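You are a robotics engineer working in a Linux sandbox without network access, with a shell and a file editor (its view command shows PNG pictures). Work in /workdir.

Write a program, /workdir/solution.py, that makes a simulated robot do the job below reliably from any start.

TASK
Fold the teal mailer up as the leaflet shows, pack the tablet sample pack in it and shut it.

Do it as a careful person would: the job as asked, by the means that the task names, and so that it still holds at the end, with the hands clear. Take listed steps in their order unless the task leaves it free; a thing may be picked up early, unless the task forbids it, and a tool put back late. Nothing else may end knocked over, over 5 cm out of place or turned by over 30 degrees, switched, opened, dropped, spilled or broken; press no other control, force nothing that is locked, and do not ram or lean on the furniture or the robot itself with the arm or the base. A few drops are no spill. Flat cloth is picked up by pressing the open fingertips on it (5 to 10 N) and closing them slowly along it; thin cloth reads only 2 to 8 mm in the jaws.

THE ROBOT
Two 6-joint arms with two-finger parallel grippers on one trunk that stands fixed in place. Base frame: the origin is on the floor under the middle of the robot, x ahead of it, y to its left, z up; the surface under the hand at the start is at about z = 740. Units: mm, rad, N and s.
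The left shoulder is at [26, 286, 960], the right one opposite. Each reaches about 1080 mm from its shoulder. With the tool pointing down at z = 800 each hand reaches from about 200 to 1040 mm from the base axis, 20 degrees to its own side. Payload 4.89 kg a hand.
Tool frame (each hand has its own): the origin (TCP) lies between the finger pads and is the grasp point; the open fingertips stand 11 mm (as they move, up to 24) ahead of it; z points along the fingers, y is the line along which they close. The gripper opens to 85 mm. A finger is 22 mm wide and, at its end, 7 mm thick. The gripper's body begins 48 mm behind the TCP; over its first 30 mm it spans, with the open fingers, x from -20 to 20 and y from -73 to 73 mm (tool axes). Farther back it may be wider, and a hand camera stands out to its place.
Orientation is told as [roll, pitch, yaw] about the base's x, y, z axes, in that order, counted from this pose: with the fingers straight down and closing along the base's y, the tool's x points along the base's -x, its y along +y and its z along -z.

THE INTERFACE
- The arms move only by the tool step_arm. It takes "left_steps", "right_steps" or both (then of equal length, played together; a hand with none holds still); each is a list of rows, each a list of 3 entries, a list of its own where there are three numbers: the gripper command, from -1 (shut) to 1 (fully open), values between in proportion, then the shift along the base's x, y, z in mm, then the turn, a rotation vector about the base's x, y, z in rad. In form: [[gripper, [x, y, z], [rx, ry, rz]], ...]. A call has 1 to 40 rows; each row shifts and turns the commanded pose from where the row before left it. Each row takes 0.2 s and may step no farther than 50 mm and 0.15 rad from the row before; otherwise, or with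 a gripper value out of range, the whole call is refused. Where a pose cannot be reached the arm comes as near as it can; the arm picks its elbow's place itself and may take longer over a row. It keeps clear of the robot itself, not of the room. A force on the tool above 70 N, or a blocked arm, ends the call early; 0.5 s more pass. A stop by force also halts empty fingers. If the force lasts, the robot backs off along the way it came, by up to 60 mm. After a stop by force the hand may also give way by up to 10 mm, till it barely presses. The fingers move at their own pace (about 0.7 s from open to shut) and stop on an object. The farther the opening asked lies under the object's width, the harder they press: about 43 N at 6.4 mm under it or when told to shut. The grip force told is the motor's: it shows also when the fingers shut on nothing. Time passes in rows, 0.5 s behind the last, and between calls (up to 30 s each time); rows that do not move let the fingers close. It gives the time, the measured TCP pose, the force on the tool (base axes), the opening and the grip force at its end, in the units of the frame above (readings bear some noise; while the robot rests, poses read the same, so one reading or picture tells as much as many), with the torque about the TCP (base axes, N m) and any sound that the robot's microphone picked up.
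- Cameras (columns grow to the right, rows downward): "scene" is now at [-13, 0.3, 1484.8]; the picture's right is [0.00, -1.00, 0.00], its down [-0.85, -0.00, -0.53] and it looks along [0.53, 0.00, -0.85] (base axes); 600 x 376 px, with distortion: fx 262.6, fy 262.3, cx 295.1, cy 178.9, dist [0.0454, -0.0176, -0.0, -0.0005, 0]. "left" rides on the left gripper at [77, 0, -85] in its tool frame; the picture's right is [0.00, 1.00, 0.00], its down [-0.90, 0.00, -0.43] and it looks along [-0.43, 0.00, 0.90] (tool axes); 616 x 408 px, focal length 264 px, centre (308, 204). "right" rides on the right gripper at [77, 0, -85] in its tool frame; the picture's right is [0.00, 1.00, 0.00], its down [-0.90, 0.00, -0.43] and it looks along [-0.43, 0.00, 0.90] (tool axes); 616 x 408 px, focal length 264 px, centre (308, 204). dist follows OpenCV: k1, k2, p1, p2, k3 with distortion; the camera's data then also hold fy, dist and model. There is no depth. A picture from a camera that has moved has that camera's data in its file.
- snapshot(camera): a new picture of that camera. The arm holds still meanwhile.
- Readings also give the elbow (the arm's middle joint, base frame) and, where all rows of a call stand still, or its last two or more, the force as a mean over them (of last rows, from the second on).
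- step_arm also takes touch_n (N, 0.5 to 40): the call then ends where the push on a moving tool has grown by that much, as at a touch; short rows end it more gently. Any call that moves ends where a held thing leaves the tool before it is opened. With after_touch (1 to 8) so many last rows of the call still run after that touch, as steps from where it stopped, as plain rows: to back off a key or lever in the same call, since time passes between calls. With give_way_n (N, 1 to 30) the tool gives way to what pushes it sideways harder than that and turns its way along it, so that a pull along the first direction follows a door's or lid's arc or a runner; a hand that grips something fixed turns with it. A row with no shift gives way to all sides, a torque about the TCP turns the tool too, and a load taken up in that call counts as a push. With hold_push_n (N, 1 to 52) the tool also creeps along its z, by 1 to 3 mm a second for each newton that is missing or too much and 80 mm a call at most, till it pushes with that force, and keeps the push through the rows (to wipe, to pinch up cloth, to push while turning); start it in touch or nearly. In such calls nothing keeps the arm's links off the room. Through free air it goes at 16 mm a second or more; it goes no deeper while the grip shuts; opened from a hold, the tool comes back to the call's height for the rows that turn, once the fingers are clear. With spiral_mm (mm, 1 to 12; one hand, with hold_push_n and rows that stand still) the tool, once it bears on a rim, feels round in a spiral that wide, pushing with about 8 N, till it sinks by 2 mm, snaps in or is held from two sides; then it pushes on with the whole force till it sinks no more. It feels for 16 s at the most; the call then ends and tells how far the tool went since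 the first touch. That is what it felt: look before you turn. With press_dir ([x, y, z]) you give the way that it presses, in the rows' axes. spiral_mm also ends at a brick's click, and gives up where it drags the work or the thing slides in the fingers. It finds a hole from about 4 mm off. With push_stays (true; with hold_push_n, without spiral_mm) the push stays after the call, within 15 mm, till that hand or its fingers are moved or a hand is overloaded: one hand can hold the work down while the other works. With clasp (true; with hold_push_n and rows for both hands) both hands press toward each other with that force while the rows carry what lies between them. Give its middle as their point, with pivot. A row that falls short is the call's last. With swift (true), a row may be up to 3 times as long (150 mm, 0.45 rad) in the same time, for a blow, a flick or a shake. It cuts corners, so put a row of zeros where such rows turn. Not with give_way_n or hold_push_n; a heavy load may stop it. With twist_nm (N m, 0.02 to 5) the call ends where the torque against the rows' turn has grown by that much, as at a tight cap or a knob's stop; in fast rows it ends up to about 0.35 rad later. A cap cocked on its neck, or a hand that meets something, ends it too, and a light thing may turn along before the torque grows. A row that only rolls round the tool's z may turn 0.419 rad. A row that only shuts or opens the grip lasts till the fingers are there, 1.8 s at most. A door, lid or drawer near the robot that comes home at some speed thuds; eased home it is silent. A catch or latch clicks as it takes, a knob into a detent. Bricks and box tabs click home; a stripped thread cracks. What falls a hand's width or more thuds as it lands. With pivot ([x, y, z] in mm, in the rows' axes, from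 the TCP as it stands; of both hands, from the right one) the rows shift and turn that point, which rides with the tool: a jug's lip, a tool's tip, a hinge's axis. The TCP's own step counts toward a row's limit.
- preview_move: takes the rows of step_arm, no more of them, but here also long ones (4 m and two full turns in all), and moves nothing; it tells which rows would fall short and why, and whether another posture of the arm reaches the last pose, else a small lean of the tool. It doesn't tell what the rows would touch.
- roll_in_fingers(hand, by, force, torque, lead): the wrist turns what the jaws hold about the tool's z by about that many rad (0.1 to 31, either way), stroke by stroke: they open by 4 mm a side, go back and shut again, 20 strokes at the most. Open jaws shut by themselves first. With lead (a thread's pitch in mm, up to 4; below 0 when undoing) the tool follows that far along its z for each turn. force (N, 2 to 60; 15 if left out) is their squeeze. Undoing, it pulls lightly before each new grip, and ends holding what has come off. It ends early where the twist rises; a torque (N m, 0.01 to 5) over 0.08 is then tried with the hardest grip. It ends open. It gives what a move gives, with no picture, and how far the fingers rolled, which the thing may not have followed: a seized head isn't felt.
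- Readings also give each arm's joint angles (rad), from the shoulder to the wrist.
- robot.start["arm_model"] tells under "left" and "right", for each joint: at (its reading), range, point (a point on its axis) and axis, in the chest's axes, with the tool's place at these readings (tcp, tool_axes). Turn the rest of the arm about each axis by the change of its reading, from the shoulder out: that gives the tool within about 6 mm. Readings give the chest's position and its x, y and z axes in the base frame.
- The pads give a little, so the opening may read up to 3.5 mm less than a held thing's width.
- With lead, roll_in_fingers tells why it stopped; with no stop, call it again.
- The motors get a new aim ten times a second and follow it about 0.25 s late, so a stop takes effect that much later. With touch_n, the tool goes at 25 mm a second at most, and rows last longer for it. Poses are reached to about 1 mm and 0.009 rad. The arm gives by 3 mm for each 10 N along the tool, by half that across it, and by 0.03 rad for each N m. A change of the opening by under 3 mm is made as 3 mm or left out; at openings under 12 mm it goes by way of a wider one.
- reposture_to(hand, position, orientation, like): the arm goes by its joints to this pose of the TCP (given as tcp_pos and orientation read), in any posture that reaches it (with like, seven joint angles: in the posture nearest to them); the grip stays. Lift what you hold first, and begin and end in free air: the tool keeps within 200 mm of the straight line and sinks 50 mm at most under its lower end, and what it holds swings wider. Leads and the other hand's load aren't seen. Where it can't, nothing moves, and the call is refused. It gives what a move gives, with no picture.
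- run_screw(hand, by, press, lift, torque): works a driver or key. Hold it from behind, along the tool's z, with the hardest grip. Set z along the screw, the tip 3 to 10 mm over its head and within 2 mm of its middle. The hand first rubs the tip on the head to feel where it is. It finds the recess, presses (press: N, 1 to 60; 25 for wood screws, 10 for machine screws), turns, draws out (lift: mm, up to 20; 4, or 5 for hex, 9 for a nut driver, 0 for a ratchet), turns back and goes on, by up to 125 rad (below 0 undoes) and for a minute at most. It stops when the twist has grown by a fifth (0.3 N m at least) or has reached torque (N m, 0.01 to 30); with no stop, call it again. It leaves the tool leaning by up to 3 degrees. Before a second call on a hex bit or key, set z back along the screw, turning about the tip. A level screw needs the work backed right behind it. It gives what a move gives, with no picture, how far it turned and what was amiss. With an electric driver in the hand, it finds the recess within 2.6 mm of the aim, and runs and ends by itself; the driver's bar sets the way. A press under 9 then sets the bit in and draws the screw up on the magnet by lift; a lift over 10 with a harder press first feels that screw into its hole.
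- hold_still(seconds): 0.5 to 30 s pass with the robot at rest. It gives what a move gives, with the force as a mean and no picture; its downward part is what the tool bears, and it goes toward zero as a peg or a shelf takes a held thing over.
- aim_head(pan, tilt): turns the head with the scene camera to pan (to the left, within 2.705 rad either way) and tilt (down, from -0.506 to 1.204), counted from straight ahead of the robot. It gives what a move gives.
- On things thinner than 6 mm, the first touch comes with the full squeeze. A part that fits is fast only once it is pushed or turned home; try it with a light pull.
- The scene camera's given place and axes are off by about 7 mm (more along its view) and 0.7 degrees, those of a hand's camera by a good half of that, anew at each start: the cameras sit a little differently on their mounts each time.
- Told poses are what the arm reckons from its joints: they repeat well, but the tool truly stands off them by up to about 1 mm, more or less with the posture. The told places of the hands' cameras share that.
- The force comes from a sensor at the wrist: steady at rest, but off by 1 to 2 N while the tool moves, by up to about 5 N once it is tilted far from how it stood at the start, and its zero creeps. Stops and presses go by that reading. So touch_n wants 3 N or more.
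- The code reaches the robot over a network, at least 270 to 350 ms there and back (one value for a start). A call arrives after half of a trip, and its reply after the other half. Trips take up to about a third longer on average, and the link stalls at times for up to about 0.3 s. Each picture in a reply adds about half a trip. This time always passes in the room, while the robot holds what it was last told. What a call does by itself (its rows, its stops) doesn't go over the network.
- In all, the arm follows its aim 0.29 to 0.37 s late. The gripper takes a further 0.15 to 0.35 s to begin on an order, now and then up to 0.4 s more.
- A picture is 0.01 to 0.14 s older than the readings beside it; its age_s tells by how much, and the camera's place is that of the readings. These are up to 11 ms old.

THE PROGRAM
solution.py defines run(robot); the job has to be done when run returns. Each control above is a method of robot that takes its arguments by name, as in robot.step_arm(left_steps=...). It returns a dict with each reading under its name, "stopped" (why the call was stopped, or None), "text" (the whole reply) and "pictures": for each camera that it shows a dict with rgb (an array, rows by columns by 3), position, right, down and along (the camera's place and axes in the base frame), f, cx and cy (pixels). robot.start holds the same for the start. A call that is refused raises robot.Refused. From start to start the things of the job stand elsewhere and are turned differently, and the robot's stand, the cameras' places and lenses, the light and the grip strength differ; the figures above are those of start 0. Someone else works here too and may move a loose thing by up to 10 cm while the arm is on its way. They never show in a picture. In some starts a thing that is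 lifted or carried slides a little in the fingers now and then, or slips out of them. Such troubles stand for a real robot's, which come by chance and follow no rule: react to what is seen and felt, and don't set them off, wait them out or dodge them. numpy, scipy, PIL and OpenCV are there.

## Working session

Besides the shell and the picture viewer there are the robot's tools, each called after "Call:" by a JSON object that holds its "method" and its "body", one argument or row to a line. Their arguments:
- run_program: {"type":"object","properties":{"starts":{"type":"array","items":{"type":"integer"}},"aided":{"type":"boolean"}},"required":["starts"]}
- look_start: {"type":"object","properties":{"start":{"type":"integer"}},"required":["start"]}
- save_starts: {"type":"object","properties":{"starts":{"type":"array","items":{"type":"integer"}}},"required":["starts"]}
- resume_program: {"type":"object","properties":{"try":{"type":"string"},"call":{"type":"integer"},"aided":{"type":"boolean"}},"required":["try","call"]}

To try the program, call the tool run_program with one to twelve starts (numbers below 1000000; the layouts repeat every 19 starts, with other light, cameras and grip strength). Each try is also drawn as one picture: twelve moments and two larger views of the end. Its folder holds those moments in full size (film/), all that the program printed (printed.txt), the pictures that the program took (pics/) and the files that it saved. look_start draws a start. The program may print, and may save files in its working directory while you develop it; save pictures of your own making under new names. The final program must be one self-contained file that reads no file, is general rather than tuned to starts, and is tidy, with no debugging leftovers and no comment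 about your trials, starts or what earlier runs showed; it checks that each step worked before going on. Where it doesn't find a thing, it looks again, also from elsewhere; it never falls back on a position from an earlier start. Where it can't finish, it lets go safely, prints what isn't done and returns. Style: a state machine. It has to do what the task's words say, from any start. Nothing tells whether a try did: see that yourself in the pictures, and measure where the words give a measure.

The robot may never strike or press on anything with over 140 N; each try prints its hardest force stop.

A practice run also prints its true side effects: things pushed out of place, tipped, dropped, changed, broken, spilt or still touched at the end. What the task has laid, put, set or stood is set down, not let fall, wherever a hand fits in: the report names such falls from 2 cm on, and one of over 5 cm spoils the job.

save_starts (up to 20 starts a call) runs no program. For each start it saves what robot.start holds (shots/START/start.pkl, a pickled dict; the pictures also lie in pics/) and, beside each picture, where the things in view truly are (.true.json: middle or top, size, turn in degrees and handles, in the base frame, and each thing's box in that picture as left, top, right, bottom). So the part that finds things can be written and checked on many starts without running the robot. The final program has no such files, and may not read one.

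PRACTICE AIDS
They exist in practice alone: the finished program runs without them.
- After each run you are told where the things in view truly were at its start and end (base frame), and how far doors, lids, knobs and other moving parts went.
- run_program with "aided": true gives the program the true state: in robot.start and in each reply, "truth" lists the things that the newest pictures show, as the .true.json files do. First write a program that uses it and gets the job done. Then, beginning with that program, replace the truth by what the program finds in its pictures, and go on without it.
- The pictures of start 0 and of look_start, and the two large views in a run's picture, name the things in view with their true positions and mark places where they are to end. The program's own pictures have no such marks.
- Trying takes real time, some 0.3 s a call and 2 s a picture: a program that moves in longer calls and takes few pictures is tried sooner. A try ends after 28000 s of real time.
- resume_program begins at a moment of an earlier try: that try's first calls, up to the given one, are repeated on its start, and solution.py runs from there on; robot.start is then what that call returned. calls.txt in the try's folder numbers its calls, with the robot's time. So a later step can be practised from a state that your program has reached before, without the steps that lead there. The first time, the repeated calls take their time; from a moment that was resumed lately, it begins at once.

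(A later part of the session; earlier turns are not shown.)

Call:
{"method": "run_program", "body": {
  "starts": [3003,3005,3009,3011,3012,3013,3015,3018,3027,3046,3023,3024]
}}

```text
start 3003: the program ran to its end; ended at 580 s after 258 calls; force stops 0; side effects: none; picture: runs/051_start3003/film.png
truly, at the start (base frame, mm): teal mailer middle [445.0, -94.0, 741.0], turned 177.0 degrees; tablet sample pack middle [346.0, 159.0, 754.0], turned 46.0 degrees; teal mailer inside top [445.0, -98.0, 743.0], turned 177.0 degrees; teal mailer left lid wing middle [539.0, -266.0, 741.0], turned to 0.0 degrees (shut 90.0, open 0.0); teal mailer left back ear middle [556.0, -181.0, 741.0], turned to 0.0 degrees (shut 90.0, open 0.0); teal mailer tuck flap middle [434.0, -338.0, 741.0], turned to -0.0 degrees (shut 90.0, open 0.0); teal mailer lid middle [438.0, -260.0, 741.0], turned to -0.0 degrees (shut 90.0, open 0.0); mailer leaflet middle [814.0, -98.0, 873.0], turned -89.0 degrees; teal mailer left inner wall middle [627.0, -102.0, 741.0], turned to 0.0 degrees (shut 90.0, open 0.0); teal mailer left wall top middle [597.0, -100.0, 741.0], turned to 0.0 degrees (shut 90.0, open 0.0); teal mailer left outer wall middle [566.0, -99.0, 741.0], turned to -0.0 degrees (shut 90.0, open 0.0); teal mailer back wall middle [441.0, -178.0, 741.0], turned to -0.0 degrees (shut 90.0, open 0.0); yellow plug middle [420.0, -444.0, 747.0], turned 0.0 degrees; red plug middle [380.0, -488.0, 747.0], turned 0.0 degrees; teal mailer right lid wing middle [335.0, -256.0, 741.0], turned to 0.0 degrees (shut 90.0, open 0.0); teal mailer left front ear middle [563.0, -16.0, 741.0], turned to -0.0 degrees (shut 90.0, open 0.0)
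truly, at the end (base frame, mm): teal mailer left wall top middle [475.0, 145.0, 796.0], turned to 93.8 degrees (shut 90.0, open 0.0); teal mailer right wall top middle [478.0, -35.0, 796.0], turned to 92.5 degrees (shut 90.0, open 0.0); teal mailer left outer wall middle [475.0, 149.0, 769.0], turned to 89.5 degrees (shut 90.0, open 0.0); teal mailer right outer wall middle [478.0, -38.0, 769.0], turned to 89.5 degrees (shut 90.0, open 0.0); teal mailer left inner wall middle [475.0, 142.0, 769.0], turned to 85.5 degrees (shut 90.0, open 0.0); teal mailer left lid wing middle [475.0, 135.0, 774.0], turned to 95.4 degrees (shut 90.0, open 0.0); teal mailer right inner wall middle [478.0, -31.0, 769.0], turned to 86.7 degrees (shut 90.0, open 0.0); teal mailer right lid wing middle [478.0, -25.0, 774.0], turned to 96.0 degrees (shut 90.0, open 0.0); teal mailer lid middle [477.0, 55.0, 794.0], turned to 91.5 degrees (shut 90.0, open 0.0); teal mailer front wall middle [420.0, 54.0, 769.0], turned to 89.3 degrees (shut 90.0, open 0.0); teal mailer tuck flap middle [423.0, 54.0, 768.0], turned to 88.0 degrees (shut 90.0, open 0.0); teal mailer back wall middle [532.0, 56.0, 769.0], turned to 90.9 degrees (shut 90.0, open 0.0); yellow plug middle [420.0, -444.0, 747.0], turned 0.0 degrees; green plug middle [340.0, -444.0, 747.0], turned 0.0 degrees; mailer leaflet middle [814.0, -98.0, 873.0], turned -89.0 degrees; red plug middle [380.0, -488.0, 747.0], turned 0.0 degrees
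truly, parts that move: teal mailer left lid wing turns from 90 (shut) to 0 (open) degrees: 0 at the start, 0 to 165.3 on the way, 95.4 at the end; teal mailer left back ear turns from 90 (shut) to 0 (open) degrees: 0 at the start, -57 to 154.2 on the way, 89.5 at the end; teal mailer tuck flap turns from 90 (shut) to 0 (open) degrees: -0 at the start, -0 to 109 on the way, 88 at the end; teal mailer lid turns from 90 (shut) to 0 (open) degrees: -0 at the start, -17.4 to 91.5 on the way, 91.5 at the end; teal mailer left inner wall turns from 90 (shut) to 0 (open) degrees: 0 at the start, 0 to 100.1 on the way, 85.5 at the end; teal mailer left wall top turns from 90 (shut) to 0 (open) degrees: 0 at the start, -0.8 to 99.1 on the way, 93.8 at the end; teal mailer left outer wall turns from 90 (shut) to 0 (open) degrees: -0 at the start, -0.1 to 90.5 on the way, 89.5 at the end; teal mailer back wall turns from 90 (shut) to 0 (open) degrees: -0 at the start, -0.1 to 155.8 on the way, 90.9 at the end
The mailer is folded, packed and shut.

start 3005: the program ran to its end; ended at 611 s after 256 calls; force stops 0; side effects: none; picture: runs/051_start3005/film.png
truly, at the start (base frame, mm): teal mailer middle [708.0, -123.0, 741.0], turned -41.0 degrees; tablet sample pack middle [656.0, 158.0, 754.0], turned -104.0 degrees; teal mailer inside top [710.0, -120.0, 743.0], turned -41.0 degrees; teal mailer left lid wing middle [742.0, 70.0, 741.0], turned to 0.0 degrees (shut 90.0, open 0.0); mailer leaflet middle [906.0, 225.0, 873.0], turned -38.0 degrees; teal mailer left back ear middle [676.0, 15.0, 741.0], turned to 0.0 degrees (shut 90.0, open 0.0); teal mailer left inner wall middle [571.0, -3.0, 741.0], turned to 0.0 degrees (shut 90.0, open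 0.0); teal mailer left wall top middle [594.0, -23.0, 741.0], turned to 0.0 degrees (shut 90.0, open 0.0); teal mailer left outer wall middle [617.0, -43.0, 741.0], turned to -0.0 degrees (shut 90.0, open 0.0); teal mailer front wall middle [652.0, -186.0, 741.0], turned to 0.0 degrees (shut 90.0, open 0.0); teal mailer lid middle [818.0, 2.0, 741.0], turned to -0.0 degrees (shut 90.0, open 0.0); teal mailer tuck flap middle [870.0, 61.0, 741.0], turned to -0.0 degrees (shut 90.0, open 0.0); teal mailer right front ear middle [739.0, -261.0, 741.0], turned to -0.0 degrees (shut 90.0, open 0.0); teal mailer back wall middle [763.0, -60.0, 741.0], turned to -0.0 degrees (shut 90.0, open 0.0); teal mailer left front ear middle [567.0, -109.0, 741.0], turned to -0.0 degrees (shut 90.0, open 0.0); teal mailer right outer wall middle [799.0, -203.0, 741.0], turned to -0.0 degrees (shut 90.0, open 0.0)
truly, at the end (base frame, mm): teal mailer right wall top middle [664.0, -141.0, 796.0], turned to 93.7 degrees (shut 90.0, open 0.0); teal mailer left wall top middle [559.0, 5.0, 796.0], turned to 92.8 degrees (shut 90.0, open 0.0); teal mailer right outer wall middle [666.0, -144.0, 769.0], turned to 89.5 degrees (shut 90.0, open 0.0); teal mailer left outer wall middle [557.0, 8.0, 769.0], turned to 89.5 degrees (shut 90.0, open 0.0); teal mailer right inner wall middle [662.0, -138.0, 769.0], turned to 85.5 degrees (shut 90.0, open 0.0); teal mailer left inner wall middle [561.0, 2.0, 769.0], turned to 86.5 degrees (shut 90.0, open 0.0); teal mailer left lid wing middle [565.0, -3.0, 774.0], turned to 94.6 degrees (shut 90.0, open 0.0); teal mailer right lid wing middle [658.0, -132.0, 774.0], turned to 97.2 degrees (shut 90.0, open 0.0); teal mailer lid middle [612.0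, -68.0, 794.0], turned to 91.1 degrees (shut 90.0, open 0.0); teal mailer front wall middle [566.0, -101.0, 769.0], turned to 89.2 degrees (shut 90.0, open 0.0); teal mailer tuck flap middle [568.0, -99.0, 768.0], turned to 88.4 degrees (shut 90.0, open 0.0); teal mailer back wall middle [657.0, -35.0, 769.0], turned to 91.2 degrees (shut 90.0, open 0.0); green plug middle [944.0, -392.0, 747.0], turned 45.0 degrees; yellow plug middle [1000.0, -336.0, 747.0], turned 45.0 degrees; blue plug middle [946.0, -451.0, 747.0], turned 45.0 degrees; red plug middle [1003.0, -395.0, 747.0], turned 45.0 degrees
truly, parts that move: teal mailer left lid wing turns from 90 (shut) to 0 (open) degrees: 0 at the start, 0 to 163.4 on the way, 94.6 at the end; teal mailer left back ear turns from 90 (shut) to 0 (open) degrees: 0 at the start, -53.2 to 147.1 on the way, 89.4 at the end; teal mailer left inner wall turns from 90 (shut) to 0 (open) degrees: 0 at the start, 0 to 105.9 on the way, 86.5 at the end; teal mailer left wall top turns from 90 (shut) to 0 (open) degrees: 0 at the start, 0 to 99.1 on the way, 92.8 at the end; teal mailer left outer wall turns from 90 (shut) to 0 (open) degrees: -0 at the start, -0 to 90.5 on the way, 89.5 at the end; teal mailer front wall turns from 90 (shut) to 0 (open) degrees: 0 at the start, 0 to 140.6 on the way, 89.2 at the end; teal mailer lid turns from 90 (shut) to 0 (open) degrees: -0 at the start, -21.1 to 91.1 on the way, 91.1 at the end; teal mailer tuck flap turns from 90 (shut) to 0 (open) degrees: -0 at the start, -0 to 116.4 on the way, 88.4 at the end
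The mailer is folded, packed and shut.

start 3009: the program ran to its end; ended at 548 s after 249 calls; force stops 0; side effects: none; picture: runs/051_start3009/film.png
truly, at the start (base frame, mm): teal mailer middle [457.0, -170.0, 741.0], turned -108.0 degrees; tablet sample pack middle [594.0, 111.0, 754.0], turned 74.0 degrees; teal mailer inside top [461.0, -171.0, 743.0], turned -108.0 degrees; teal mailer right lid wing middle [587.0, -318.0, 741.0], turned to 0.0 degrees (shut 90.0, open 0.0); yellow plug middle [520.0, -494.0, 747.0], turned 0.0 degrees; teal mailer right back ear middle [502.0, -304.0, 741.0], turned to 0.0 degrees (shut 90.0, open 0.0); red plug middle [480.0, -538.0, 747.0], turned 0.0 degrees; green plug middle [440.0, -494.0, 747.0], turned 0.0 degrees; teal mailer tuck flap middle [691.0, -244.0, 741.0], turned to -0.0 degrees (shut 90.0, open 0.0); teal mailer lid middle [616.0, -220.0, 741.0], turned to -0.0 degrees (shut 90.0, open 0.0); teal mailer right inner wall middle [403.0, -344.0, 741.0], turned to 0.0 degrees (shut 90.0, open 0.0); teal mailer right wall top middle [412.0, -315.0, 741.0], turned to 0.0 degrees (shut 90.0, open 0.0); teal mailer right outer wall middle [421.0, -285.0, 741.0], turned to -0.0 degrees (shut 90.0, open 0.0); teal mailer back wall middle [538.0, -195.0, 741.0], turned to -0.0 degrees (shut 90.0, open 0.0); blue plug middle [400.0, -538.0, 747.0], turned 0.0 degrees; teal mailer left inner wall middle [512.0, 4.0, 741.0], turned to 0.0 degrees (shut 90.0, open 0.0)
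truly, at the end (base frame, mm): teal mailer right wall top middle [495.0, -148.0, 796.0], turned to 93.3 degrees (shut 90.0, open 0.0); teal mailer left wall top middle [498.0, 32.0, 796.0], turned to 92.5 degrees (shut 90.0, open 0.0); teal mailer right outer wall middle [495.0, -151.0, 769.0], turned to 89.5 degrees (shut 90.0, open 0.0); teal mailer left outer wall middle [498.0, 36.0, 769.0], turned to 89.5 degrees (shut 90.0, open 0.0); teal mailer right inner wall middle [495.0, -144.0, 769.0], turned to 85.9 degrees (shut 90.0, open 0.0); teal mailer right lid wing middle [496.0, -138.0, 774.0], turned to 94.4 degrees (shut 90.0, open 0.0); teal mailer left inner wall middle [498.0, 29.0, 769.0], turned to 86.8 degrees (shut 90.0, open 0.0); teal mailer left lid wing middle [498.0, 22.0, 774.0], turned to 95.7 degrees (shut 90.0, open 0.0); teal mailer lid middle [497.0, -58.0, 794.0], turned to 91.3 degrees (shut 90.0, open 0.0); teal mailer front wall middle [440.0, -57.0, 769.0], turned to 89.3 degrees (shut 90.0, open 0.0); teal mailer tuck flap middle [443.0, -57.0, 768.0], turned to 88.2 degrees (shut 90.0, open 0.0); teal mailer back wall middle [553.0, -59.0, 769.0], turned to 91.1 degrees (shut 90.0, open 0.0); green plug middle [440.0, -494.0, 747.0], turned 0.0 degrees; yellow plug middle [520.0, -494.0, 747.0], turned 0.0 degrees; red plug middle [480.0, -538.0, 747.0], turned 0.0 degrees; blue plug middle [400.0, -538.0, 747.0], turned 0.0 degrees
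truly, parts that move: teal mailer right lid wing turns from 90 (shut) to 0 (open) degrees: 0 at the start, 0 to 163.6 on the way, 94.4 at the end; teal mailer right back ear turns from 90 (shut) to 0 (open) degrees: 0 at the start, -51.8 to 149 on the way, 89.5 at the end; teal mailer tuck flap turns from 90 (shut) to 0 (open) degrees: -0 at the start, -0 to 114.3 on the way, 88.2 at the end; teal mailer lid turns from 90 (shut) to 0 (open) degrees: -0 at the start, -17.2 to 91.3 on the way, 91.3 at the end; teal mailer right inner wall turns from 90 (shut) to 0 (open) degrees: 0 at the start, 0 to 108.7 on the way, 85.9 at the end; teal mailer right wall top turns from 90 (shut) to 0 (open) degrees: 0 at the start, 0 to 98.7 on the way, 93.3 at the end; teal mailer right outer wall turns from 90 (shut) to 0 (open) degrees: -0 at the start, -0 to 90.5 on the way, 89.5 at the end; teal mailer back wall turns from 90 (shut) to 0 (open) degrees: -0 at the start, -0.1 to 154.4 on the way, 91.1 at the end
The mailer is folded, packed and shut.

start 3011: the program ran to its end; ended at 561 s after 238 calls; force stops 0; side effects: none; picture: runs/051_start3011/film.png
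truly, at the start (base frame, mm): teal mailer middle [416.0, -155.0, 741.0], turned -73.0 degrees; tablet sample pack middle [496.0, 113.0, 754.0], turned 18.0 degrees; teal mailer inside top [420.0, -153.0, 743.0], turned -73.0 degrees; teal mailer left lid wing middle [547.0, -9.0, 741.0], turned to 0.0 degrees (shut 90.0, open 0.0); wiring chart middle [767.0, -686.0, 873.0], turned -90.0 degrees; teal mailer left back ear middle [462.0, -21.0, 741.0], turned to 0.0 degrees (shut 90.0, open 0.0); teal mailer lid middle [575.0, -107.0, 741.0], turned to -0.0 degrees (shut 90.0, open 0.0); teal mailer tuck flap middle [651.0, -84.0, 741.0], turned to -0.0 degrees (shut 90.0, open 0.0); mailer leaflet middle [781.0, -103.0, 873.0], turned -78.0 degrees; yellow plug middle [420.0, -444.0, 747.0], turned 0.0 degrees; teal mailer right inner wall middle [468.0, -329.0, 741.0], turned to 0.0 degrees (shut 90.0, open 0.0); teal mailer left inner wall middle [364.0, 20.0, 741.0], turned to 0.0 degrees (shut 90.0, open 0.0); teal mailer left wall top middle [372.0, -9.0, 741.0], turned to 0.0 degrees (shut 90.0, open 0.0); teal mailer left outer wall middle [381.0, -39.0, 741.0], turned to -0.0 degrees (shut 90.0, open 0.0); teal mailer back wall middle [497.0, -130.0, 741.0], turned to -0.0 degrees (shut 90.0, open 0.0); teal mailer right wall top middle [460.0, -300.0, 741.0], turned to 0.0 degrees (shut 90.0, open 0.0)
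truly, at the end (base frame, mm): teal mailer right wall top middle [480.0, -33.0, 796.0], turned to 92.6 degrees (shut 90.0, open 0.0); teal mailer left wall top middle [463.0, 146.0, 796.0], turned to 93.2 degrees (shut 90.0, open 0.0); teal mailer right outer wall middle [480.0, -37.0, 769.0], turned to 89.5 degrees (shut 90.0, open 0.0); teal mailer left outer wall middle [463.0, 149.0, 769.0], turned to 89.5 degrees (shut 90.0, open 0.0); teal mailer right inner wall middle [479.0, -30.0, 769.0], turned to 86.7 degrees (shut 90.0, open 0.0); teal mailer right lid wing middle [479.0, -23.0, 774.0], turned to 95.2 degrees (shut 90.0, open 0.0); teal mailer left inner wall middle [463.0, 142.0, 769.0], turned to 86.1 degrees (shut 90.0, open 0.0); teal mailer left lid wing middle [464.0, 137.0, 774.0], turned to 93.7 degrees (shut 90.0, open 0.0); teal mailer lid middle [472.0, 56.0, 794.0], turned to 91.3 degrees (shut 90.0, open 0.0); teal mailer front wall middle [415.0, 51.0, 769.0], turned to 89.3 degrees (shut 90.0, open 0.0); teal mailer tuck flap middle [418.0, 51.0, 768.0], turned to 88.2 degrees (shut 90.0, open 0.0); teal mailer back wall middle [527.0, 62.0, 769.0], turned to 91.1 degrees (shut 90.0, open 0.0); mailer leaflet middle [784.0, -103.0, 873.0], turned -78.0 degrees; yellow plug middle [420.0, -444.0, 747.0], turned 0.0 degrees; green plug middle [340.0, -444.0, 747.0], turned 0.0 degrees; red plug middle [380.0, -488.0, 747.0], turned 0.0 degrees
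truly, parts that move: teal mailer left lid wing turns from 90 (shut) to 0 (open) degrees: 0 at the start, 0 to 162.4 on the way, 93.7 at the end; teal mailer left back ear turns from 90 (shut) to 0 (open) degrees: 0 at the start, -58.5 to 148.3 on the way, 89.5 at the end; teal mailer lid turns from 90 (shut) to 0 (open) degrees: -0 at the start, -17.8 to 91.3 on the way, 91.3 at the end; teal mailer tuck flap turns from 90 (shut) to 0 (open) degrees: -0 at the start, -0 to 116.5 on the way, 88.2 at the end; teal mailer right inner wall turns from 90 (shut) to 0 (open) degrees: 0 at the start, 0 to 108.8 on the way, 86.7 at the end; teal mailer left inner wall turns from 90 (shut) to 0 (open) degrees: 0 at the start, 0 to 108.1 on the way, 86.1 at the end; teal mailer left wall top turns from 90 (shut) to 0 (open) degrees: 0 at the start, -0.5 to 98.2 on the way, 93.2 at the end; teal mailer left outer wall turns from 90 (shut) to 0 (open) degrees: -0 at the start, -0 to 90.5 on the way, 89.5 at the end
The mailer is folded, packed and shut.

start 3012: the program ran to its end; ended at 573 s after 251 calls; force stops 0; side effects: none; picture: runs/051_start3012/film.png
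truly, at the start (base frame, mm): teal mailer middle [399.0, -222.0, 741.0], turned -79.0 degrees; tablet sample pack middle [402.0, 102.0, 754.0], turned 131.0 degrees; teal mailer inside top [403.0, -221.0, 743.0], turned -79.0 degrees; yellow plug middle [470.0, -544.0, 747.0], turned 0.0 degrees; red plug middle [430.0, -588.0, 747.0], turned 0.0 degrees; teal mailer right inner wall middle [434.0, -401.0, 741.0], turned to 0.0 degrees (shut 90.0, open 0.0); green plug middle [390.0, -544.0, 747.0], turned 0.0 degrees; teal mailer right wall top middle [429.0, -371.0, 741.0], turned to 0.0 degrees (shut 90.0, open 0.0); teal mailer right back ear middle [503.0, -319.0, 741.0], turned to 0.0 degrees (shut 90.0, open 0.0); teal mailer left lid wing middle [544.0, -90.0, 741.0], turned to 0.0 degrees (shut 90.0, open 0.0); teal mailer right lid wing middle [583.0, -290.0, 741.0], turned to 0.0 degrees (shut 90.0, open 0.0); teal mailer right outer wall middle [423.0, -341.0, 741.0], turned to -0.0 degrees (shut 90.0, open 0.0); teal mailer left back ear middle [458.0, -94.0, 741.0], turned to 0.0 degrees (shut 90.0, open 0.0); teal mailer left inner wall middle [364.0, -44.0, 741.0], turned to 0.0 degrees (shut 90.0, open 0.0); teal mailer right front ear middle [340.0, -351.0, 741.0], turned to -0.0 degrees (shut 90.0, open 0.0); teal mailer left wall top middle [370.0, -73.0, 741.0], turned to 0.0 degrees (shut 90.0, open 0.0)
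truly, at the end (base frame, mm): teal mailer left wall top middle [476.0, -1.0, 796.0], turned to 92.5 degrees (shut 90.0, open 0.0); teal mailer right wall top middle [462.0, -181.0, 796.0], turned to 92.8 degrees (shut 90.0, open 0.0); teal mailer left outer wall middle [477.0, 2.0, 769.0], turned to 89.5 degrees (shut 90.0, open 0.0); teal mailer right outer wall middle [462.0, -184.0, 769.0], turned to 89.5 degrees (shut 90.0, open 0.0); teal mailer left inner wall middle [476.0, -5.0, 769.0], turned to 86.7 degrees (shut 90.0, open 0.0); teal mailer left lid wing middle [476.0, -11.0, 774.0], turned to 95.8 degrees (shut 90.0, open 0.0); teal mailer right lid wing middle [463.0, -172.0, 774.0], turned to 92.0 degrees (shut 90.0, open 0.0); teal mailer right inner wall middle [463.0, -177.0, 769.0], turned to 86.4 degrees (shut 90.0, open 0.0); teal mailer lid middle [470.0, -91.0, 794.0], turned to 91.3 degrees (shut 90.0, open 0.0); teal mailer front wall middle [413.0, -87.0, 769.0], turned to 89.3 degrees (shut 90.0, open 0.0); teal mailer tuck flap middle [416.0, -87.0, 768.0], turned to 88.2 degrees (shut 90.0, open 0.0); teal mailer back wall middle [525.0, -96.0, 769.0], turned to 91.1 degrees (shut 90.0, open 0.0); yellow plug middle [470.0, -544.0, 747.0], turned 0.0 degrees; green plug middle [390.0, -544.0, 747.0], turned 0.0 degrees; red plug middle [430.0, -588.0, 747.0], turned 0.0 degrees; blue plug middle [350.0, -588.0, 747.0], turned 0.0 degrees
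truly, parts that move: teal mailer right inner wall turns from 90 (shut) to 0 (open) degrees: 0 at the start, 0 to 107.6 on the way, 86.4 at the end; teal mailer right wall top turns from 90 (shut) to 0 (open) degrees: 0 at the start, 0 to 98.6 on the way, 92.8 at the end; teal mailer right back ear turns from 90 (shut) to 0 (open) degrees: 0 at the start, -58.4 to 148 on the way, 89.5 at the end; teal mailer left lid wing turns from 90 (shut) to 0 (open) degrees: 0 at the start, 0 to 165.9 on the way, 95.8 at the end; teal mailer right lid wing turns from 90 (shut) to 0 (open) degrees: 0 at the start, 0 to 159.3 on the way, 92 at the end; teal mailer right outer wall turns from 90 (shut) to 0 (open) degrees: -0 at the start, -0 to 90.5 on the way, 89.5 at the end; teal mailer left back ear turns from 90 (shut) to 0 (open) degrees: 0 at the start, -58.4 to 152.1 on the way, 89.5 at the end; teal mailer left inner wall turns from 90 (shut) to 0 (open) degrees: 0 at the start, 0 to 109.2 on the way, 86.7 at the end
The mailer is folded, packed and shut.

start 3013: the program ran to its end; ended at 535 s after 239 calls; force stops 0; side effects: none; picture: runs/051_start3013/film.png
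truly, at the start (base frame, mm): teal mailer middle [472.0, -124.0, 741.0], turned -54.0 degrees; tablet sample pack middle [439.0, 252.0, 754.0], turned -119.0 degrees; teal mailer inside top [475.0, -122.0, 743.0], turned -54.0 degrees; teal mailer right inner wall middle [579.0, -272.0, 741.0], turned to 0.0 degrees (shut 90.0, open 0.0); teal mailer right wall top middle [561.0, -247.0, 741.0], turned to 0.0 degrees (shut 90.0, open 0.0); teal mailer right front ear middle [472.0, -266.0, 741.0], turned to -0.0 degrees (shut 90.0, open 0.0); teal mailer right outer wall middle [543.0, -222.0, 741.0], turned to -0.0 degrees (shut 90.0, open 0.0); yellow plug middle [470.0, -394.0, 747.0], turned 0.0 degrees; teal mailer right back ear middle [606.0, -169.0, 741.0], turned to 0.0 degrees (shut 90.0, open 0.0); red plug middle [430.0, -438.0, 747.0], turned 0.0 degrees; green plug middle [390.0, -394.0, 747.0], turned 0.0 degrees; teal mailer left lid wing middle [547.0, 57.0, 741.0], turned to 0.0 degrees (shut 90.0, open 0.0); teal mailer front wall middle [404.0, -174.0, 741.0], turned to 0.0 degrees (shut 90.0, open 0.0); blue plug middle [350.0, -438.0, 747.0], turned 0.0 degrees; teal mailer tuck flap middle [670.0, 20.0, 741.0], turned to -0.0 degrees (shut 90.0, open 0.0); teal mailer back wall middle [540.0, -75.0, 741.0], turned to -0.0 degrees (shut 90.0, open 0.0)
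truly, at the end (base frame, mm): teal mailer right wall top middle [479.0, -25.0, 796.0], turned to 92.8 degrees (shut 90.0, open 0.0); teal mailer left wall top middle [471.0, 155.0, 796.0], turned to 93.1 degrees (shut 90.0, open 0.0); teal mailer right outer wall middle [479.0, -28.0, 769.0], turned to 89.5 degrees (shut 90.0, open 0.0); teal mailer left outer wall middle [470.0, 158.0, 769.0], turned to 89.5 degrees (shut 90.0, open 0.0); teal mailer right inner wall middle [479.0, -21.0, 769.0], turned to 86.4 degrees (shut 90.0, open 0.0); teal mailer right lid wing middle [478.0, -16.0, 774.0], turned to 93.7 degrees (shut 90.0, open 0.0); teal mailer left inner wall middle [471.0, 151.0, 769.0], turned to 86.2 degrees (shut 90.0, open 0.0); teal mailer left lid wing middle [471.0, 145.0, 774.0], turned to 95.6 degrees (shut 90.0, open 0.0); teal mailer lid middle [475.0, 65.0, 794.0], turned to 91.2 degrees (shut 90.0, open 0.0); teal mailer front wall middle [418.0, 62.0, 769.0], turned to 89.3 degrees (shut 90.0, open 0.0); teal mailer tuck flap middle [421.0, 63.0, 768.0], turned to 88.3 degrees (shut 90.0, open 0.0); teal mailer back wall middle [531.0, 67.0, 769.0], turned to 91.1 degrees (shut 90.0, open 0.0); yellow plug middle [470.0, -394.0, 747.0], turned 0.0 degrees; green plug middle [390.0, -394.0, 747.0], turned 0.0 degrees; red plug middle [430.0, -438.0, 747.0], turned 0.0 degrees; blue plug middle [350.0, -438.0, 747.0], turned 0.0 degrees
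truly, parts that move: teal mailer right inner wall turns from 90 (shut) to 0 (open) degrees: 0 at the start, 0 to 109.1 on the way, 86.4 at the end; teal mailer right wall top turns from 90 (shut) to 0 (open) degrees: 0 at the start, 0 to 98.8 on the way, 92.8 at the end; teal mailer right front ear turns from 90 (shut) to 0 (open) degrees: -0 at the start, -19.7 to 151.9 on the way, 89.5 at the end; teal mailer right outer wall turns from 90 (shut) to 0 (open) degrees: -0 at the start, -0 to 90.5 on the way, 89.5 at the end; teal mailer right back ear turns from 90 (shut) to 0 (open) degrees: 0 at the start, -50.7 to 148.1 on the way, 89.5 at the end; teal mailer left lid wing turns from 90 (shut) to 0 (open) degrees: 0 at the start, 0 to 165.9 on the way, 95.6 at the end; teal mailer front wall turns from 90 (shut) to 0 (open) degrees: 0 at the start, 0 to 143.4 on the way, 89.3 at the end; teal mailer tuck flap turns from 90 (shut) to 0 (open) degrees: -0 at the start, -0 to 116.8 on the way, 88.3 at the end
The mailer is folded, packed and shut.

start 3015: the program ran to its end; ended at 574 s after 253 calls; force stops 0; side effects: none; picture: runs/051_start3015/film.png
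truly, at the start (base frame, mm): teal mailer middle [404.0, -184.0, 741.0], turned -149.0 degrees; tablet sample pack middle [553.0, 48.0, 754.0], turned -144.0 degrees; teal mailer inside top [407.0, -187.0, 743.0], turned -149.0 degrees; teal mailer left front ear middle [460.0, -54.0, 741.0], turned to -0.0 degrees (shut 90.0, open 0.0); teal mailer left inner wall middle [560.0, -89.0, 741.0], turned to 0.0 degrees (shut 90.0, open 0.0); teal mailer left wall top middle [534.0, -105.0, 741.0], turned to 0.0 degrees (shut 90.0, open 0.0); teal mailer left outer wall middle [508.0, -121.0, 741.0], turned to -0.0 degrees (shut 90.0, open 0.0); teal mailer tuck flap middle [532.0, -393.0, 741.0], turned to -0.0 degrees (shut 90.0, open 0.0); yellow plug middle [420.0, -544.0, 747.0], turned 0.0 degrees; teal mailer front wall middle [361.0, -112.0, 741.0], turned to 0.0 degrees (shut 90.0, open 0.0); teal mailer lid middle [491.0, -326.0, 741.0], turned to -0.0 degrees (shut 90.0, open 0.0); teal mailer left back ear middle [545.0, -195.0, 741.0], turned to 0.0 degrees (shut 90.0, open 0.0); mailer leaflet middle [820.0, -266.0, 873.0], turned -87.0 degrees; teal mailer left lid wing middle [579.0, -274.0, 741.0], turned to 0.0 degrees (shut 90.0, open 0.0); wiring chart middle [767.0, -786.0, 873.0], turned -90.0 degrees; teal mailer right lid wing middle [404.0, -380.0, 741.0], turned to 0.0 degrees (shut 90.0, open 0.0)
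truly, at the end (base frame, mm): teal mailer right wall top middle [469.0, -135.0, 796.0], turned to 93.3 degrees (shut 90.0, open 0.0); teal mailer left wall top middle [465.0, 45.0, 796.0], turned to 92.4 degrees (shut 90.0, open 0.0); teal mailer right outer wall middle [469.0, -139.0, 769.0], turned to 89.5 degrees (shut 90.0, open 0.0); teal mailer left outer wall middle [465.0, 48.0, 769.0], turned to 89.5 degrees (shut 90.0, open 0.0); teal mailer right lid wing middle [469.0, -126.0, 774.0], turned to 93.8 degrees (shut 90.0, open 0.0); teal mailer right inner wall middle [469.0, -131.0, 769.0], turned to 86.0 degrees (shut 90.0, open 0.0); teal mailer left inner wall middle [465.0, 41.0, 769.0], turned to 86.8 degrees (shut 90.0, open 0.0); teal mailer left lid wing middle [466.0, 35.0, 774.0], turned to 96.2 degrees (shut 90.0, open 0.0); teal mailer lid middle [468.0, -45.0, 794.0], turned to 91.3 degrees (shut 90.0, open 0.0); teal mailer front wall middle [411.0, -46.0, 769.0], turned to 89.3 degrees (shut 90.0, open 0.0); teal mailer tuck flap middle [414.0, -46.0, 768.0], turned to 88.2 degrees (shut 90.0, open 0.0); teal mailer back wall middle [523.0, -44.0, 769.0], turned to 91.1 degrees (shut 90.0, open 0.0); yellow plug middle [420.0, -544.0, 747.0], turned 0.0 degrees; green plug middle [340.0, -544.0, 747.0], turned 0.0 degrees; mailer leaflet middle [820.0, -266.0, 873.0], turned -87.0 degrees; red plug middle [380.0, -588.0, 747.0], turned 0.0 degrees
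truly, parts that move: teal mailer left front ear turns from 90 (shut) to 0 (open) degrees: -0 at the start, -15 to 152.6 on the way, 89.5 at the end; teal mailer left inner wall turns from 90 (shut) to 0 (open) degrees: 0 at the start, 0 to 108.7 on the way, 86.8 at the end; teal mailer left wall top turns from 90 (shut) to 0 (open) degrees: 0 at the start, -0.8 to 98.2 on the way, 92.4 at the end; teal mailer left outer wall turns from 90 (shut) to 0 (open) degrees: -0 at the start, -0.1 to 90.5 on the way, 89.5 at the end; teal mailer tuck flap turns from 90 (shut) to 0 (open) degrees: -0 at the start, -0 to 111.3 on the way, 88.2 at the end; teal mailer front wall turns from 90 (shut) to 0 (open) degrees: 0 at the start, 0 to 141.9 on the way, 89.3 at the end; teal mailer lid turns from 90 (shut) to 0 (open) degrees: -0 at the start, -16.9 to 91.3 on the way, 91.3 at the end; teal mailer left back ear turns from 90 (shut) to 0 (open) degrees: 0 at the start, -62.6 to 149.6 on the way, 89.5 at the end
Step 'park_pack': the pack is not between the fingers.
The mailer is folded, packed and shut.

start 3018: the program ran to its end; ended at 580 s after 260 calls; force stops 0; side effects: none; picture: runs/051_start3018/film.png
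truly, at the start (base frame, mm): teal mailer middle [500.0, -203.0, 741.0], turned -31.0 degrees; tablet sample pack middle [427.0, 134.0, 754.0], turned -51.0 degrees; teal mailer inside top [502.0, -199.0, 743.0], turned -31.0 degrees; teal mailer left lid wing middle [500.0, -7.0, 741.0], turned to 0.0 degrees (shut 90.0, open 0.0); teal mailer tuck flap middle [628.0, 6.0, 741.0], turned to -0.0 degrees (shut 90.0, open 0.0); teal mailer lid middle [587.0, -61.0, 741.0], turned to -0.0 degrees (shut 90.0, open 0.0); teal mailer left back ear middle [445.0, -72.0, 741.0], turned to 0.0 degrees (shut 90.0, open 0.0); teal mailer back wall middle [544.0, -131.0, 741.0], turned to -0.0 degrees (shut 90.0, open 0.0); teal mailer right front ear middle [555.0, -333.0, 741.0], turned to -0.0 degrees (shut 90.0, open 0.0); yellow plug middle [420.0, -494.0, 747.0], turned 0.0 degrees; teal mailer right lid wing middle [674.0, -113.0, 741.0], turned to 0.0 degrees (shut 90.0, open 0.0); mailer leaflet middle [823.0, -71.0, 873.0], turned -86.0 degrees; red plug middle [380.0, -538.0, 747.0], turned 0.0 degrees; teal mailer right inner wall middle [655.0, -298.0, 741.0], turned to 0.0 degrees (shut 90.0, open 0.0); teal mailer right wall top middle [629.0, -282.0, 741.0], turned to 0.0 degrees (shut 90.0, open 0.0); teal mailer right outer wall middle [603.0, -266.0, 741.0], turned to -0.0 degrees (shut 90.0, open 0.0)
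truly, at the end (base frame, mm): teal mailer right wall top middle [467.0, -86.0, 796.0], turned to 92.6 degrees (shut 90.0, open 0.0); teal mailer left wall top middle [461.0, 95.0, 796.0], turned to 93.2 degrees (shut 90.0, open 0.0); teal mailer left outer wall middle [461.0, 98.0, 769.0], turned to 89.5 degrees (shut 90.0, open 0.0); teal mailer right outer wall middle [467.0, -89.0, 769.0], turned to 89.5 degrees (shut 90.0, open 0.0); teal mailer right lid wing middle [467.0, -76.0, 774.0], turned to 93.2 degrees (shut 90.0, open 0.0); teal mailer left inner wall middle [462.0, 91.0, 769.0], turned to 86.1 degrees (shut 90.0, open 0.0); teal mailer right inner wall middle [467.0, -82.0, 769.0], turned to 86.7 degrees (shut 90.0, open 0.0); teal mailer left lid wing middle [462.0, 85.0, 774.0], turned to 95.0 degrees (shut 90.0, open 0.0); teal mailer lid middle [465.0, 4.0, 794.0], turned to 91.3 degrees (shut 90.0, open 0.0); teal mailer front wall middle [408.0, 2.0, 769.0], turned to 89.3 degrees (shut 90.0, open 0.0); teal mailer tuck flap middle [411.0, 3.0, 768.0], turned to 88.2 degrees (shut 90.0, open 0.0); teal mailer back wall middle [520.0, 6.0, 769.0], turned to 91.1 degrees (shut 90.0, open 0.0); yellow plug middle [420.0, -494.0, 747.0], turned 0.0 degrees; green plug middle [340.0, -494.0, 747.0], turned 0.0 degrees; red plug middle [380.0, -538.0, 747.0], turned 0.0 degrees; mailer leaflet middle [823.0, -71.0, 873.0], turned -86.0 degrees
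truly, parts that move: teal mailer left lid wing turns from 90 (shut) to 0 (open) degrees: 0 at the start, 0 to 164.6 on the way, 95 at the end; teal mailer tuck flap turns from 90 (shut) to 0 (open) degrees: -0 at the start, -0 to 117.5 on the way, 88.2 at the end; teal mailer lid turns from 90 (shut) to 0 (open) degrees: -0 at the start, -17 to 91.3 on the way, 91.3 at the end; teal mailer left back ear turns from 90 (shut) to 0 (open) degrees: 0 at the start, -64 to 153.7 on the way, 89.4 at the end; teal mailer back wall turns from 90 (shut) to 0 (open) degrees: -0 at the start, -0.1 to 158 on the way, 91.1 at the end; teal mailer right front ear turns from 90 (shut) to 0 (open) degrees: -0 at the start, -18.5 to 149.6 on the way, 89.5 at the end; teal mailer right lid wing turns from 90 (shut) to 0 (open) degrees: 0 at the start, 0 to 161.6 on the way, 93.2 at the end; teal mailer right inner wall turns from 90 (shut) to 0 (open) degrees: 0 at the start, 0 to 109.1 on the way, 86.7 at the end
The mailer is folded, packed and shut.

start 3027: the program ran to its end; ended at 547 s after 240 calls; force stops 0; side effects: none; picture: runs/051_start3027/film.png
truly, at the start (base frame, mm): teal mailer middle [515.0, -219.0, 741.0], turned -126.0 degrees; tablet sample pack middle [580.0, 125.0, 754.0], turned -137.0 degrees; teal mailer inside top [518.0, -221.0, 743.0], turned -126.0 degrees; teal mailer right lid wing middle [591.0, -400.0, 741.0], turned to 0.0 degrees (shut 90.0, open 0.0); teal mailer tuck flap middle [713.0, -363.0, 741.0], turned to -0.0 degrees (shut 90.0, open 0.0); teal mailer lid middle [649.0, -316.0, 741.0], turned to -0.0 degrees (shut 90.0, open 0.0); teal mailer right back ear middle [514.0, -360.0, 741.0], turned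 to 0.0 degrees (shut 90.0, open 0.0); yellow plug middle [470.0, -544.0, 747.0], turned 0.0 degrees; teal mailer back wall middle [583.0, -268.0, 741.0], turned to -0.0 degrees (shut 90.0, open 0.0); teal mailer left inner wall middle [621.0, -71.0, 741.0], turned to 0.0 degrees (shut 90.0, open 0.0); red plug middle [430.0, -588.0, 747.0], turned 0.0 degrees; teal mailer left lid wing middle [710.0, -234.0, 741.0], turned to 0.0 degrees (shut 90.0, open 0.0); mailer leaflet middle [830.0, -128.0, 873.0], turned -76.0 degrees; teal mailer left wall top middle [604.0, -96.0, 741.0], turned to 0.0 degrees (shut 90.0, open 0.0); teal mailer right outer wall middle [444.0, -317.0, 741.0], turned to -0.0 degrees (shut 90.0, open 0.0); teal mailer right wall top middle [426.0, -342.0, 741.0], turned to 0.0 degrees (shut 90.0, open 0.0)
truly, at the end (base frame, mm): teal mailer right wall top middle [477.0, -181.0, 796.0], turned to 92.9 degrees (shut 90.0, open 0.0); teal mailer left wall top middle [469.0, -1.0, 796.0], turned to 92.5 degrees (shut 90.0, open 0.0); teal mailer left outer wall middle [469.0, 3.0, 769.0], turned to 89.5 degrees (shut 90.0, open 0.0); teal mailer right outer wall middle [477.0, -184.0, 769.0], turned to 89.5 degrees (shut 90.0, open 0.0); teal mailer left inner wall middle [469.0, -4.0, 769.0], turned to 86.8 degrees (shut 90.0, open 0.0); teal mailer right inner wall middle [477.0, -177.0, 769.0], turned to 86.3 degrees (shut 90.0, open 0.0); teal mailer right lid wing middle [477.0, -171.0, 774.0], turned to 94.5 degrees (shut 90.0, open 0.0); teal mailer left lid wing middle [469.0, -11.0, 774.0], turned to 96.7 degrees (shut 90.0, open 0.0); teal mailer lid middle [473.0, -91.0, 794.0], turned to 91.1 degrees (shut 90.0, open 0.0); teal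 mailer front wall middle [416.0, -93.0, 769.0], turned to 89.2 degrees (shut 90.0, open 0.0); teal mailer tuck flap middle [419.0, -93.0, 768.0], turned to 88.4 degrees (shut 90.0, open 0.0); teal mailer back wall middle [529.0, -88.0, 769.0], turned to 91.2 degrees (shut 90.0, open 0.0); yellow plug middle [470.0, -544.0, 747.0], turned 0.0 degrees; green plug middle [390.0, -544.0, 747.0], turned 0.0 degrees; red plug middle [430.0, -588.0, 747.0], turned 0.0 degrees; blue plug middle [350.0, -588.0, 747.0], turned 0.0 degrees
truly, parts that move: teal mailer right lid wing turns from 90 (shut) to 0 (open) degrees: 0 at the start, 0 to 163.7 on the way, 94.5 at the end; teal mailer tuck flap turns from 90 (shut) to 0 (open) degrees: -0 at the start, -0 to 117.3 on the way, 88.4 at the end; teal mailer lid turns from 90 (shut) to 0 (open) degrees: -0 at the start, -15.9 to 91.1 on the way, 91.1 at the end; teal mailer right back ear turns from 90 (shut) to 0 (open) degrees: 0 at the start, -65 to 151.3 on the way, 89.5 at the end; teal mailer back wall turns from 90 (shut) to 0 (open) degrees: -0 at the start, -0 to 158.2 on the way, 91.2 at the end; teal mailer left inner wall turns from 90 (shut) to 0 (open) degrees: 0 at the start, 0 to 108.7 on the way, 86.8 at the end; teal mailer left lid wing turns from 90 (shut) to 0 (open) degrees: 0 at the start, 0 to 167.6 on the way, 96.7 at the end; teal mailer left wall top turns from 90 (shut) to 0 (open) degrees: 0 at the start, -0.6 to 98.2 on the way, 92.5 at the end
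The mailer is folded, packed and shut.

start 3046: the program ran to its end; ended at 544 s after 240 calls; force stops 0; side effects: none; picture: runs/051_start3046/film.png
truly, at the start (base frame, mm): teal mailer middle [515.0, -219.0, 741.0], turned -126.0 degrees; tablet sample pack middle [580.0, 125.0, 754.0], turned -137.0 degrees; teal mailer inside top [518.0, -221.0, 743.0], turned -126.0 degrees; teal mailer right lid wing middle [591.0, -400.0, 741.0], turned to 0.0 degrees (shut 90.0, open 0.0); teal mailer right back ear middle [514.0, -360.0, 741.0], turned to 0.0 degrees (shut 90.0, open 0.0); teal mailer lid middle [649.0, -316.0, 741.0], turned to -0.0 degrees (shut 90.0, open 0.0); teal mailer back wall middle [583.0, -268.0, 741.0], turned to -0.0 degrees (shut 90.0, open 0.0); teal mailer right outer wall middle [444.0, -317.0, 741.0], turned to -0.0 degrees (shut 90.0, open 0.0); teal mailer tuck flap middle [713.0, -363.0, 741.0], turned to -0.0 degrees (shut 90.0, open 0.0); teal mailer right wall top middle [426.0, -342.0, 741.0], turned to 0.0 degrees (shut 90.0, open 0.0); teal mailer right inner wall middle [408.0, -367.0, 741.0], turned to 0.0 degrees (shut 90.0, open 0.0); teal mailer left lid wing middle [710.0, -234.0, 741.0], turned to 0.0 degrees (shut 90.0, open 0.0); yellow plug middle [470.0, -544.0, 747.0], turned 0.0 degrees; teal mailer left inner wall middle [621.0, -71.0, 741.0], turned to 0.0 degrees (shut 90.0, open 0.0); teal mailer left back ear middle [649.0, -174.0, 741.0], turned to 0.0 degrees (shut 90.0, open 0.0); teal mailer right front ear middle [380.0, -263.0, 741.0], turned to -0.0 degrees (shut 90.0, open 0.0)
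truly, at the end (base frame, mm): teal mailer middle [468.0, -86.0, 741.0], turned -88.0 degrees; teal mailer left wall top middle [464.0, 4.0, 796.0], turned to 92.7 degrees (shut 90.0, open 0.0); teal mailer right wall top middle [472.0, -176.0, 796.0], turned to 93.0 degrees (shut 90.0, open 0.0); teal mailer left outer wall middle [464.0, 7.0, 769.0], turned to 89.5 degrees (shut 90.0, open 0.0); teal mailer right outer wall middle [472.0, -179.0, 769.0], turned to 89.5 degrees (shut 90.0, open 0.0); teal mailer left inner wall middle [465.0, 0.0, 769.0], turned to 86.6 degrees (shut 90.0, open 0.0); teal mailer right inner wall middle [471.0, -172.0, 769.0], turned to 86.3 degrees (shut 90.0, open 0.0); teal mailer left lid wing middle [465.0, -6.0, 774.0], turned to 95.1 degrees (shut 90.0, open 0.0); teal mailer right lid wing middle [471.0, -167.0, 774.0], turned to 93.8 degrees (shut 90.0, open 0.0); teal mailer lid middle [468.0, -86.0, 794.0], turned to 91.0 degrees (shut 90.0, open 0.0); teal mailer front wall middle [411.0, -88.0, 769.0], turned to 89.1 degrees (shut 90.0, open 0.0); teal mailer tuck flap middle [414.0, -88.0, 768.0], turned to 88.5 degrees (shut 90.0, open 0.0); teal mailer back wall middle [524.0, -84.0, 769.0], turned to 91.3 degrees (shut 90.0, open 0.0); yellow plug middle [470.0, -544.0, 747.0], turned 0.0 degrees; green plug middle [390.0, -544.0, 747.0], turned 0.0 degrees; red plug middle [430.0, -588.0, 747.0], turned 0.0 degrees
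truly, parts that move: teal mailer right lid wing turns from 90 (shut) to 0 (open) degrees: 0 at the start, 0 to 162.5 on the way, 93.8 at the end; teal mailer right back ear turns from 90 (shut) to 0 (open) degrees: 0 at the start, -61.2 to 151.9 on the way, 89.5 at the end; teal mailer lid turns from 90 (shut) to 0 (open) degrees: -0 at the start, -18.3 to 91 on the way, 91 at the end; teal mailer back wall turns from 90 (shut) to 0 (open) degrees: -0 at the start, -0 to 157.1 on the way, 91.3 at the end; teal mailer right outer wall turns from 90 (shut) to 0 (open) degrees: -0 at the start, -0 to 90.5 on the way, 89.5 at the end; teal mailer tuck flap turns from 90 (shut) to 0 (open) degrees: -0 at the start, -0 to 116.5 on the way, 88.5 at the end; teal mailer right wall top turns from 90 (shut) to 0 (open) degrees: 0 at the start, 0 to 98.2 on the way, 93 at the end; teal mailer right inner wall turns from 90 (shut) to 0 (open) degrees: 0 at the start, 0 to 108.5 on the way, 86.3 at the end
The mailer is folded, packed and shut.

start 3023: the program ran to its end; ended at 572 s after 251 calls; force stops 0; side effects: none; picture: runs/051_start3023/film.png
truly, at the start (base frame, mm): teal mailer middle [414.0, -125.0, 741.0], turned -172.0 degrees; tablet sample pack middle [405.0, 59.0, 754.0], turned -151.0 degrees; teal mailer inside top [415.0, -129.0, 743.0], turned -172.0 degrees; teal mailer left lid wing middle [539.0, -276.0, 741.0], turned to 0.0 degrees (shut 90.0, open 0.0); mailer leaflet middle [807.0, -116.0, 873.0], turned -88.0 degrees; teal mailer tuck flap middle [449.0, -368.0, 741.0], turned to -0.0 degrees (shut 90.0, open 0.0); teal mailer left back ear middle [539.0, -191.0, 741.0], turned to 0.0 degrees (shut 90.0,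 open 0.0); teal mailer lid middle [438.0, -290.0, 741.0], turned to -0.0 degrees (shut 90.0, open 0.0); yellow plug middle [420.0, -544.0, 747.0], turned 0.0 degrees; teal mailer left inner wall middle [595.0, -99.0, 741.0], turned to 0.0 degrees (shut 90.0, open 0.0); teal mailer left front ear middle [516.0, -27.0, 741.0], turned to -0.0 degrees (shut 90.0, open 0.0); teal mailer left wall top middle [565.0, -103.0, 741.0], turned to 0.0 degrees (shut 90.0, open 0.0); teal mailer back wall middle [426.0, -208.0, 741.0], turned to -0.0 degrees (shut 90.0, open 0.0); teal mailer left outer wall middle [534.0, -108.0, 741.0], turned to -0.0 degrees (shut 90.0, open 0.0); teal mailer right lid wing middle [337.0, -305.0, 741.0], turned to 0.0 degrees (shut 90.0, open 0.0); wiring chart middle [767.0, -786.0, 873.0], turned -90.0 degrees
truly, at the end (base frame, mm): teal mailer right wall top middle [472.0, -136.0, 796.0], turned to 92.7 degrees (shut 90.0, open 0.0); teal mailer left wall top middle [461.0, 44.0, 796.0], turned to 92.5 degrees (shut 90.0, open 0.0); teal mailer right outer wall middle [472.0, -139.0, 769.0], turned to 89.5 degrees (shut 90.0, open 0.0); teal mailer left outer wall middle [461.0, 48.0, 769.0], turned to 89.5 degrees (shut 90.0, open 0.0); teal mailer right inner wall middle [472.0, -132.0, 769.0], turned to 86.6 degrees (shut 90.0, open 0.0); teal mailer right lid wing middle [472.0, -126.0, 774.0], turned to 95.6 degrees (shut 90.0, open 0.0); teal mailer left inner wall middle [461.0, 40.0, 769.0], turned to 86.7 degrees (shut 90.0, open 0.0); teal mailer left lid wing middle [462.0, 34.0, 774.0], turned to 96.1 degrees (shut 90.0, open 0.0); teal mailer lid middle [467.0, -46.0, 794.0], turned to 91.4 degrees (shut 90.0, open 0.0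); teal mailer front wall middle [410.0, -49.0, 769.0], turned to 89.3 degrees (shut 90.0, open 0.0); teal mailer tuck flap middle [413.0, -49.0, 768.0], turned to 88.1 degrees (shut 90.0, open 0.0); teal mailer back wall middle [523.0, -42.0, 769.0], turned to 91.0 degrees (shut 90.0, open 0.0); yellow plug middle [420.0, -544.0, 747.0], turned 0.0 degrees; green plug middle [340.0, -544.0, 747.0], turned 0.0 degrees; mailer leaflet middle [807.0, -116.0, 873.0], turned -88.0 degrees; red plug middle [380.0, -588.0, 747.0], turned 0.0 degrees
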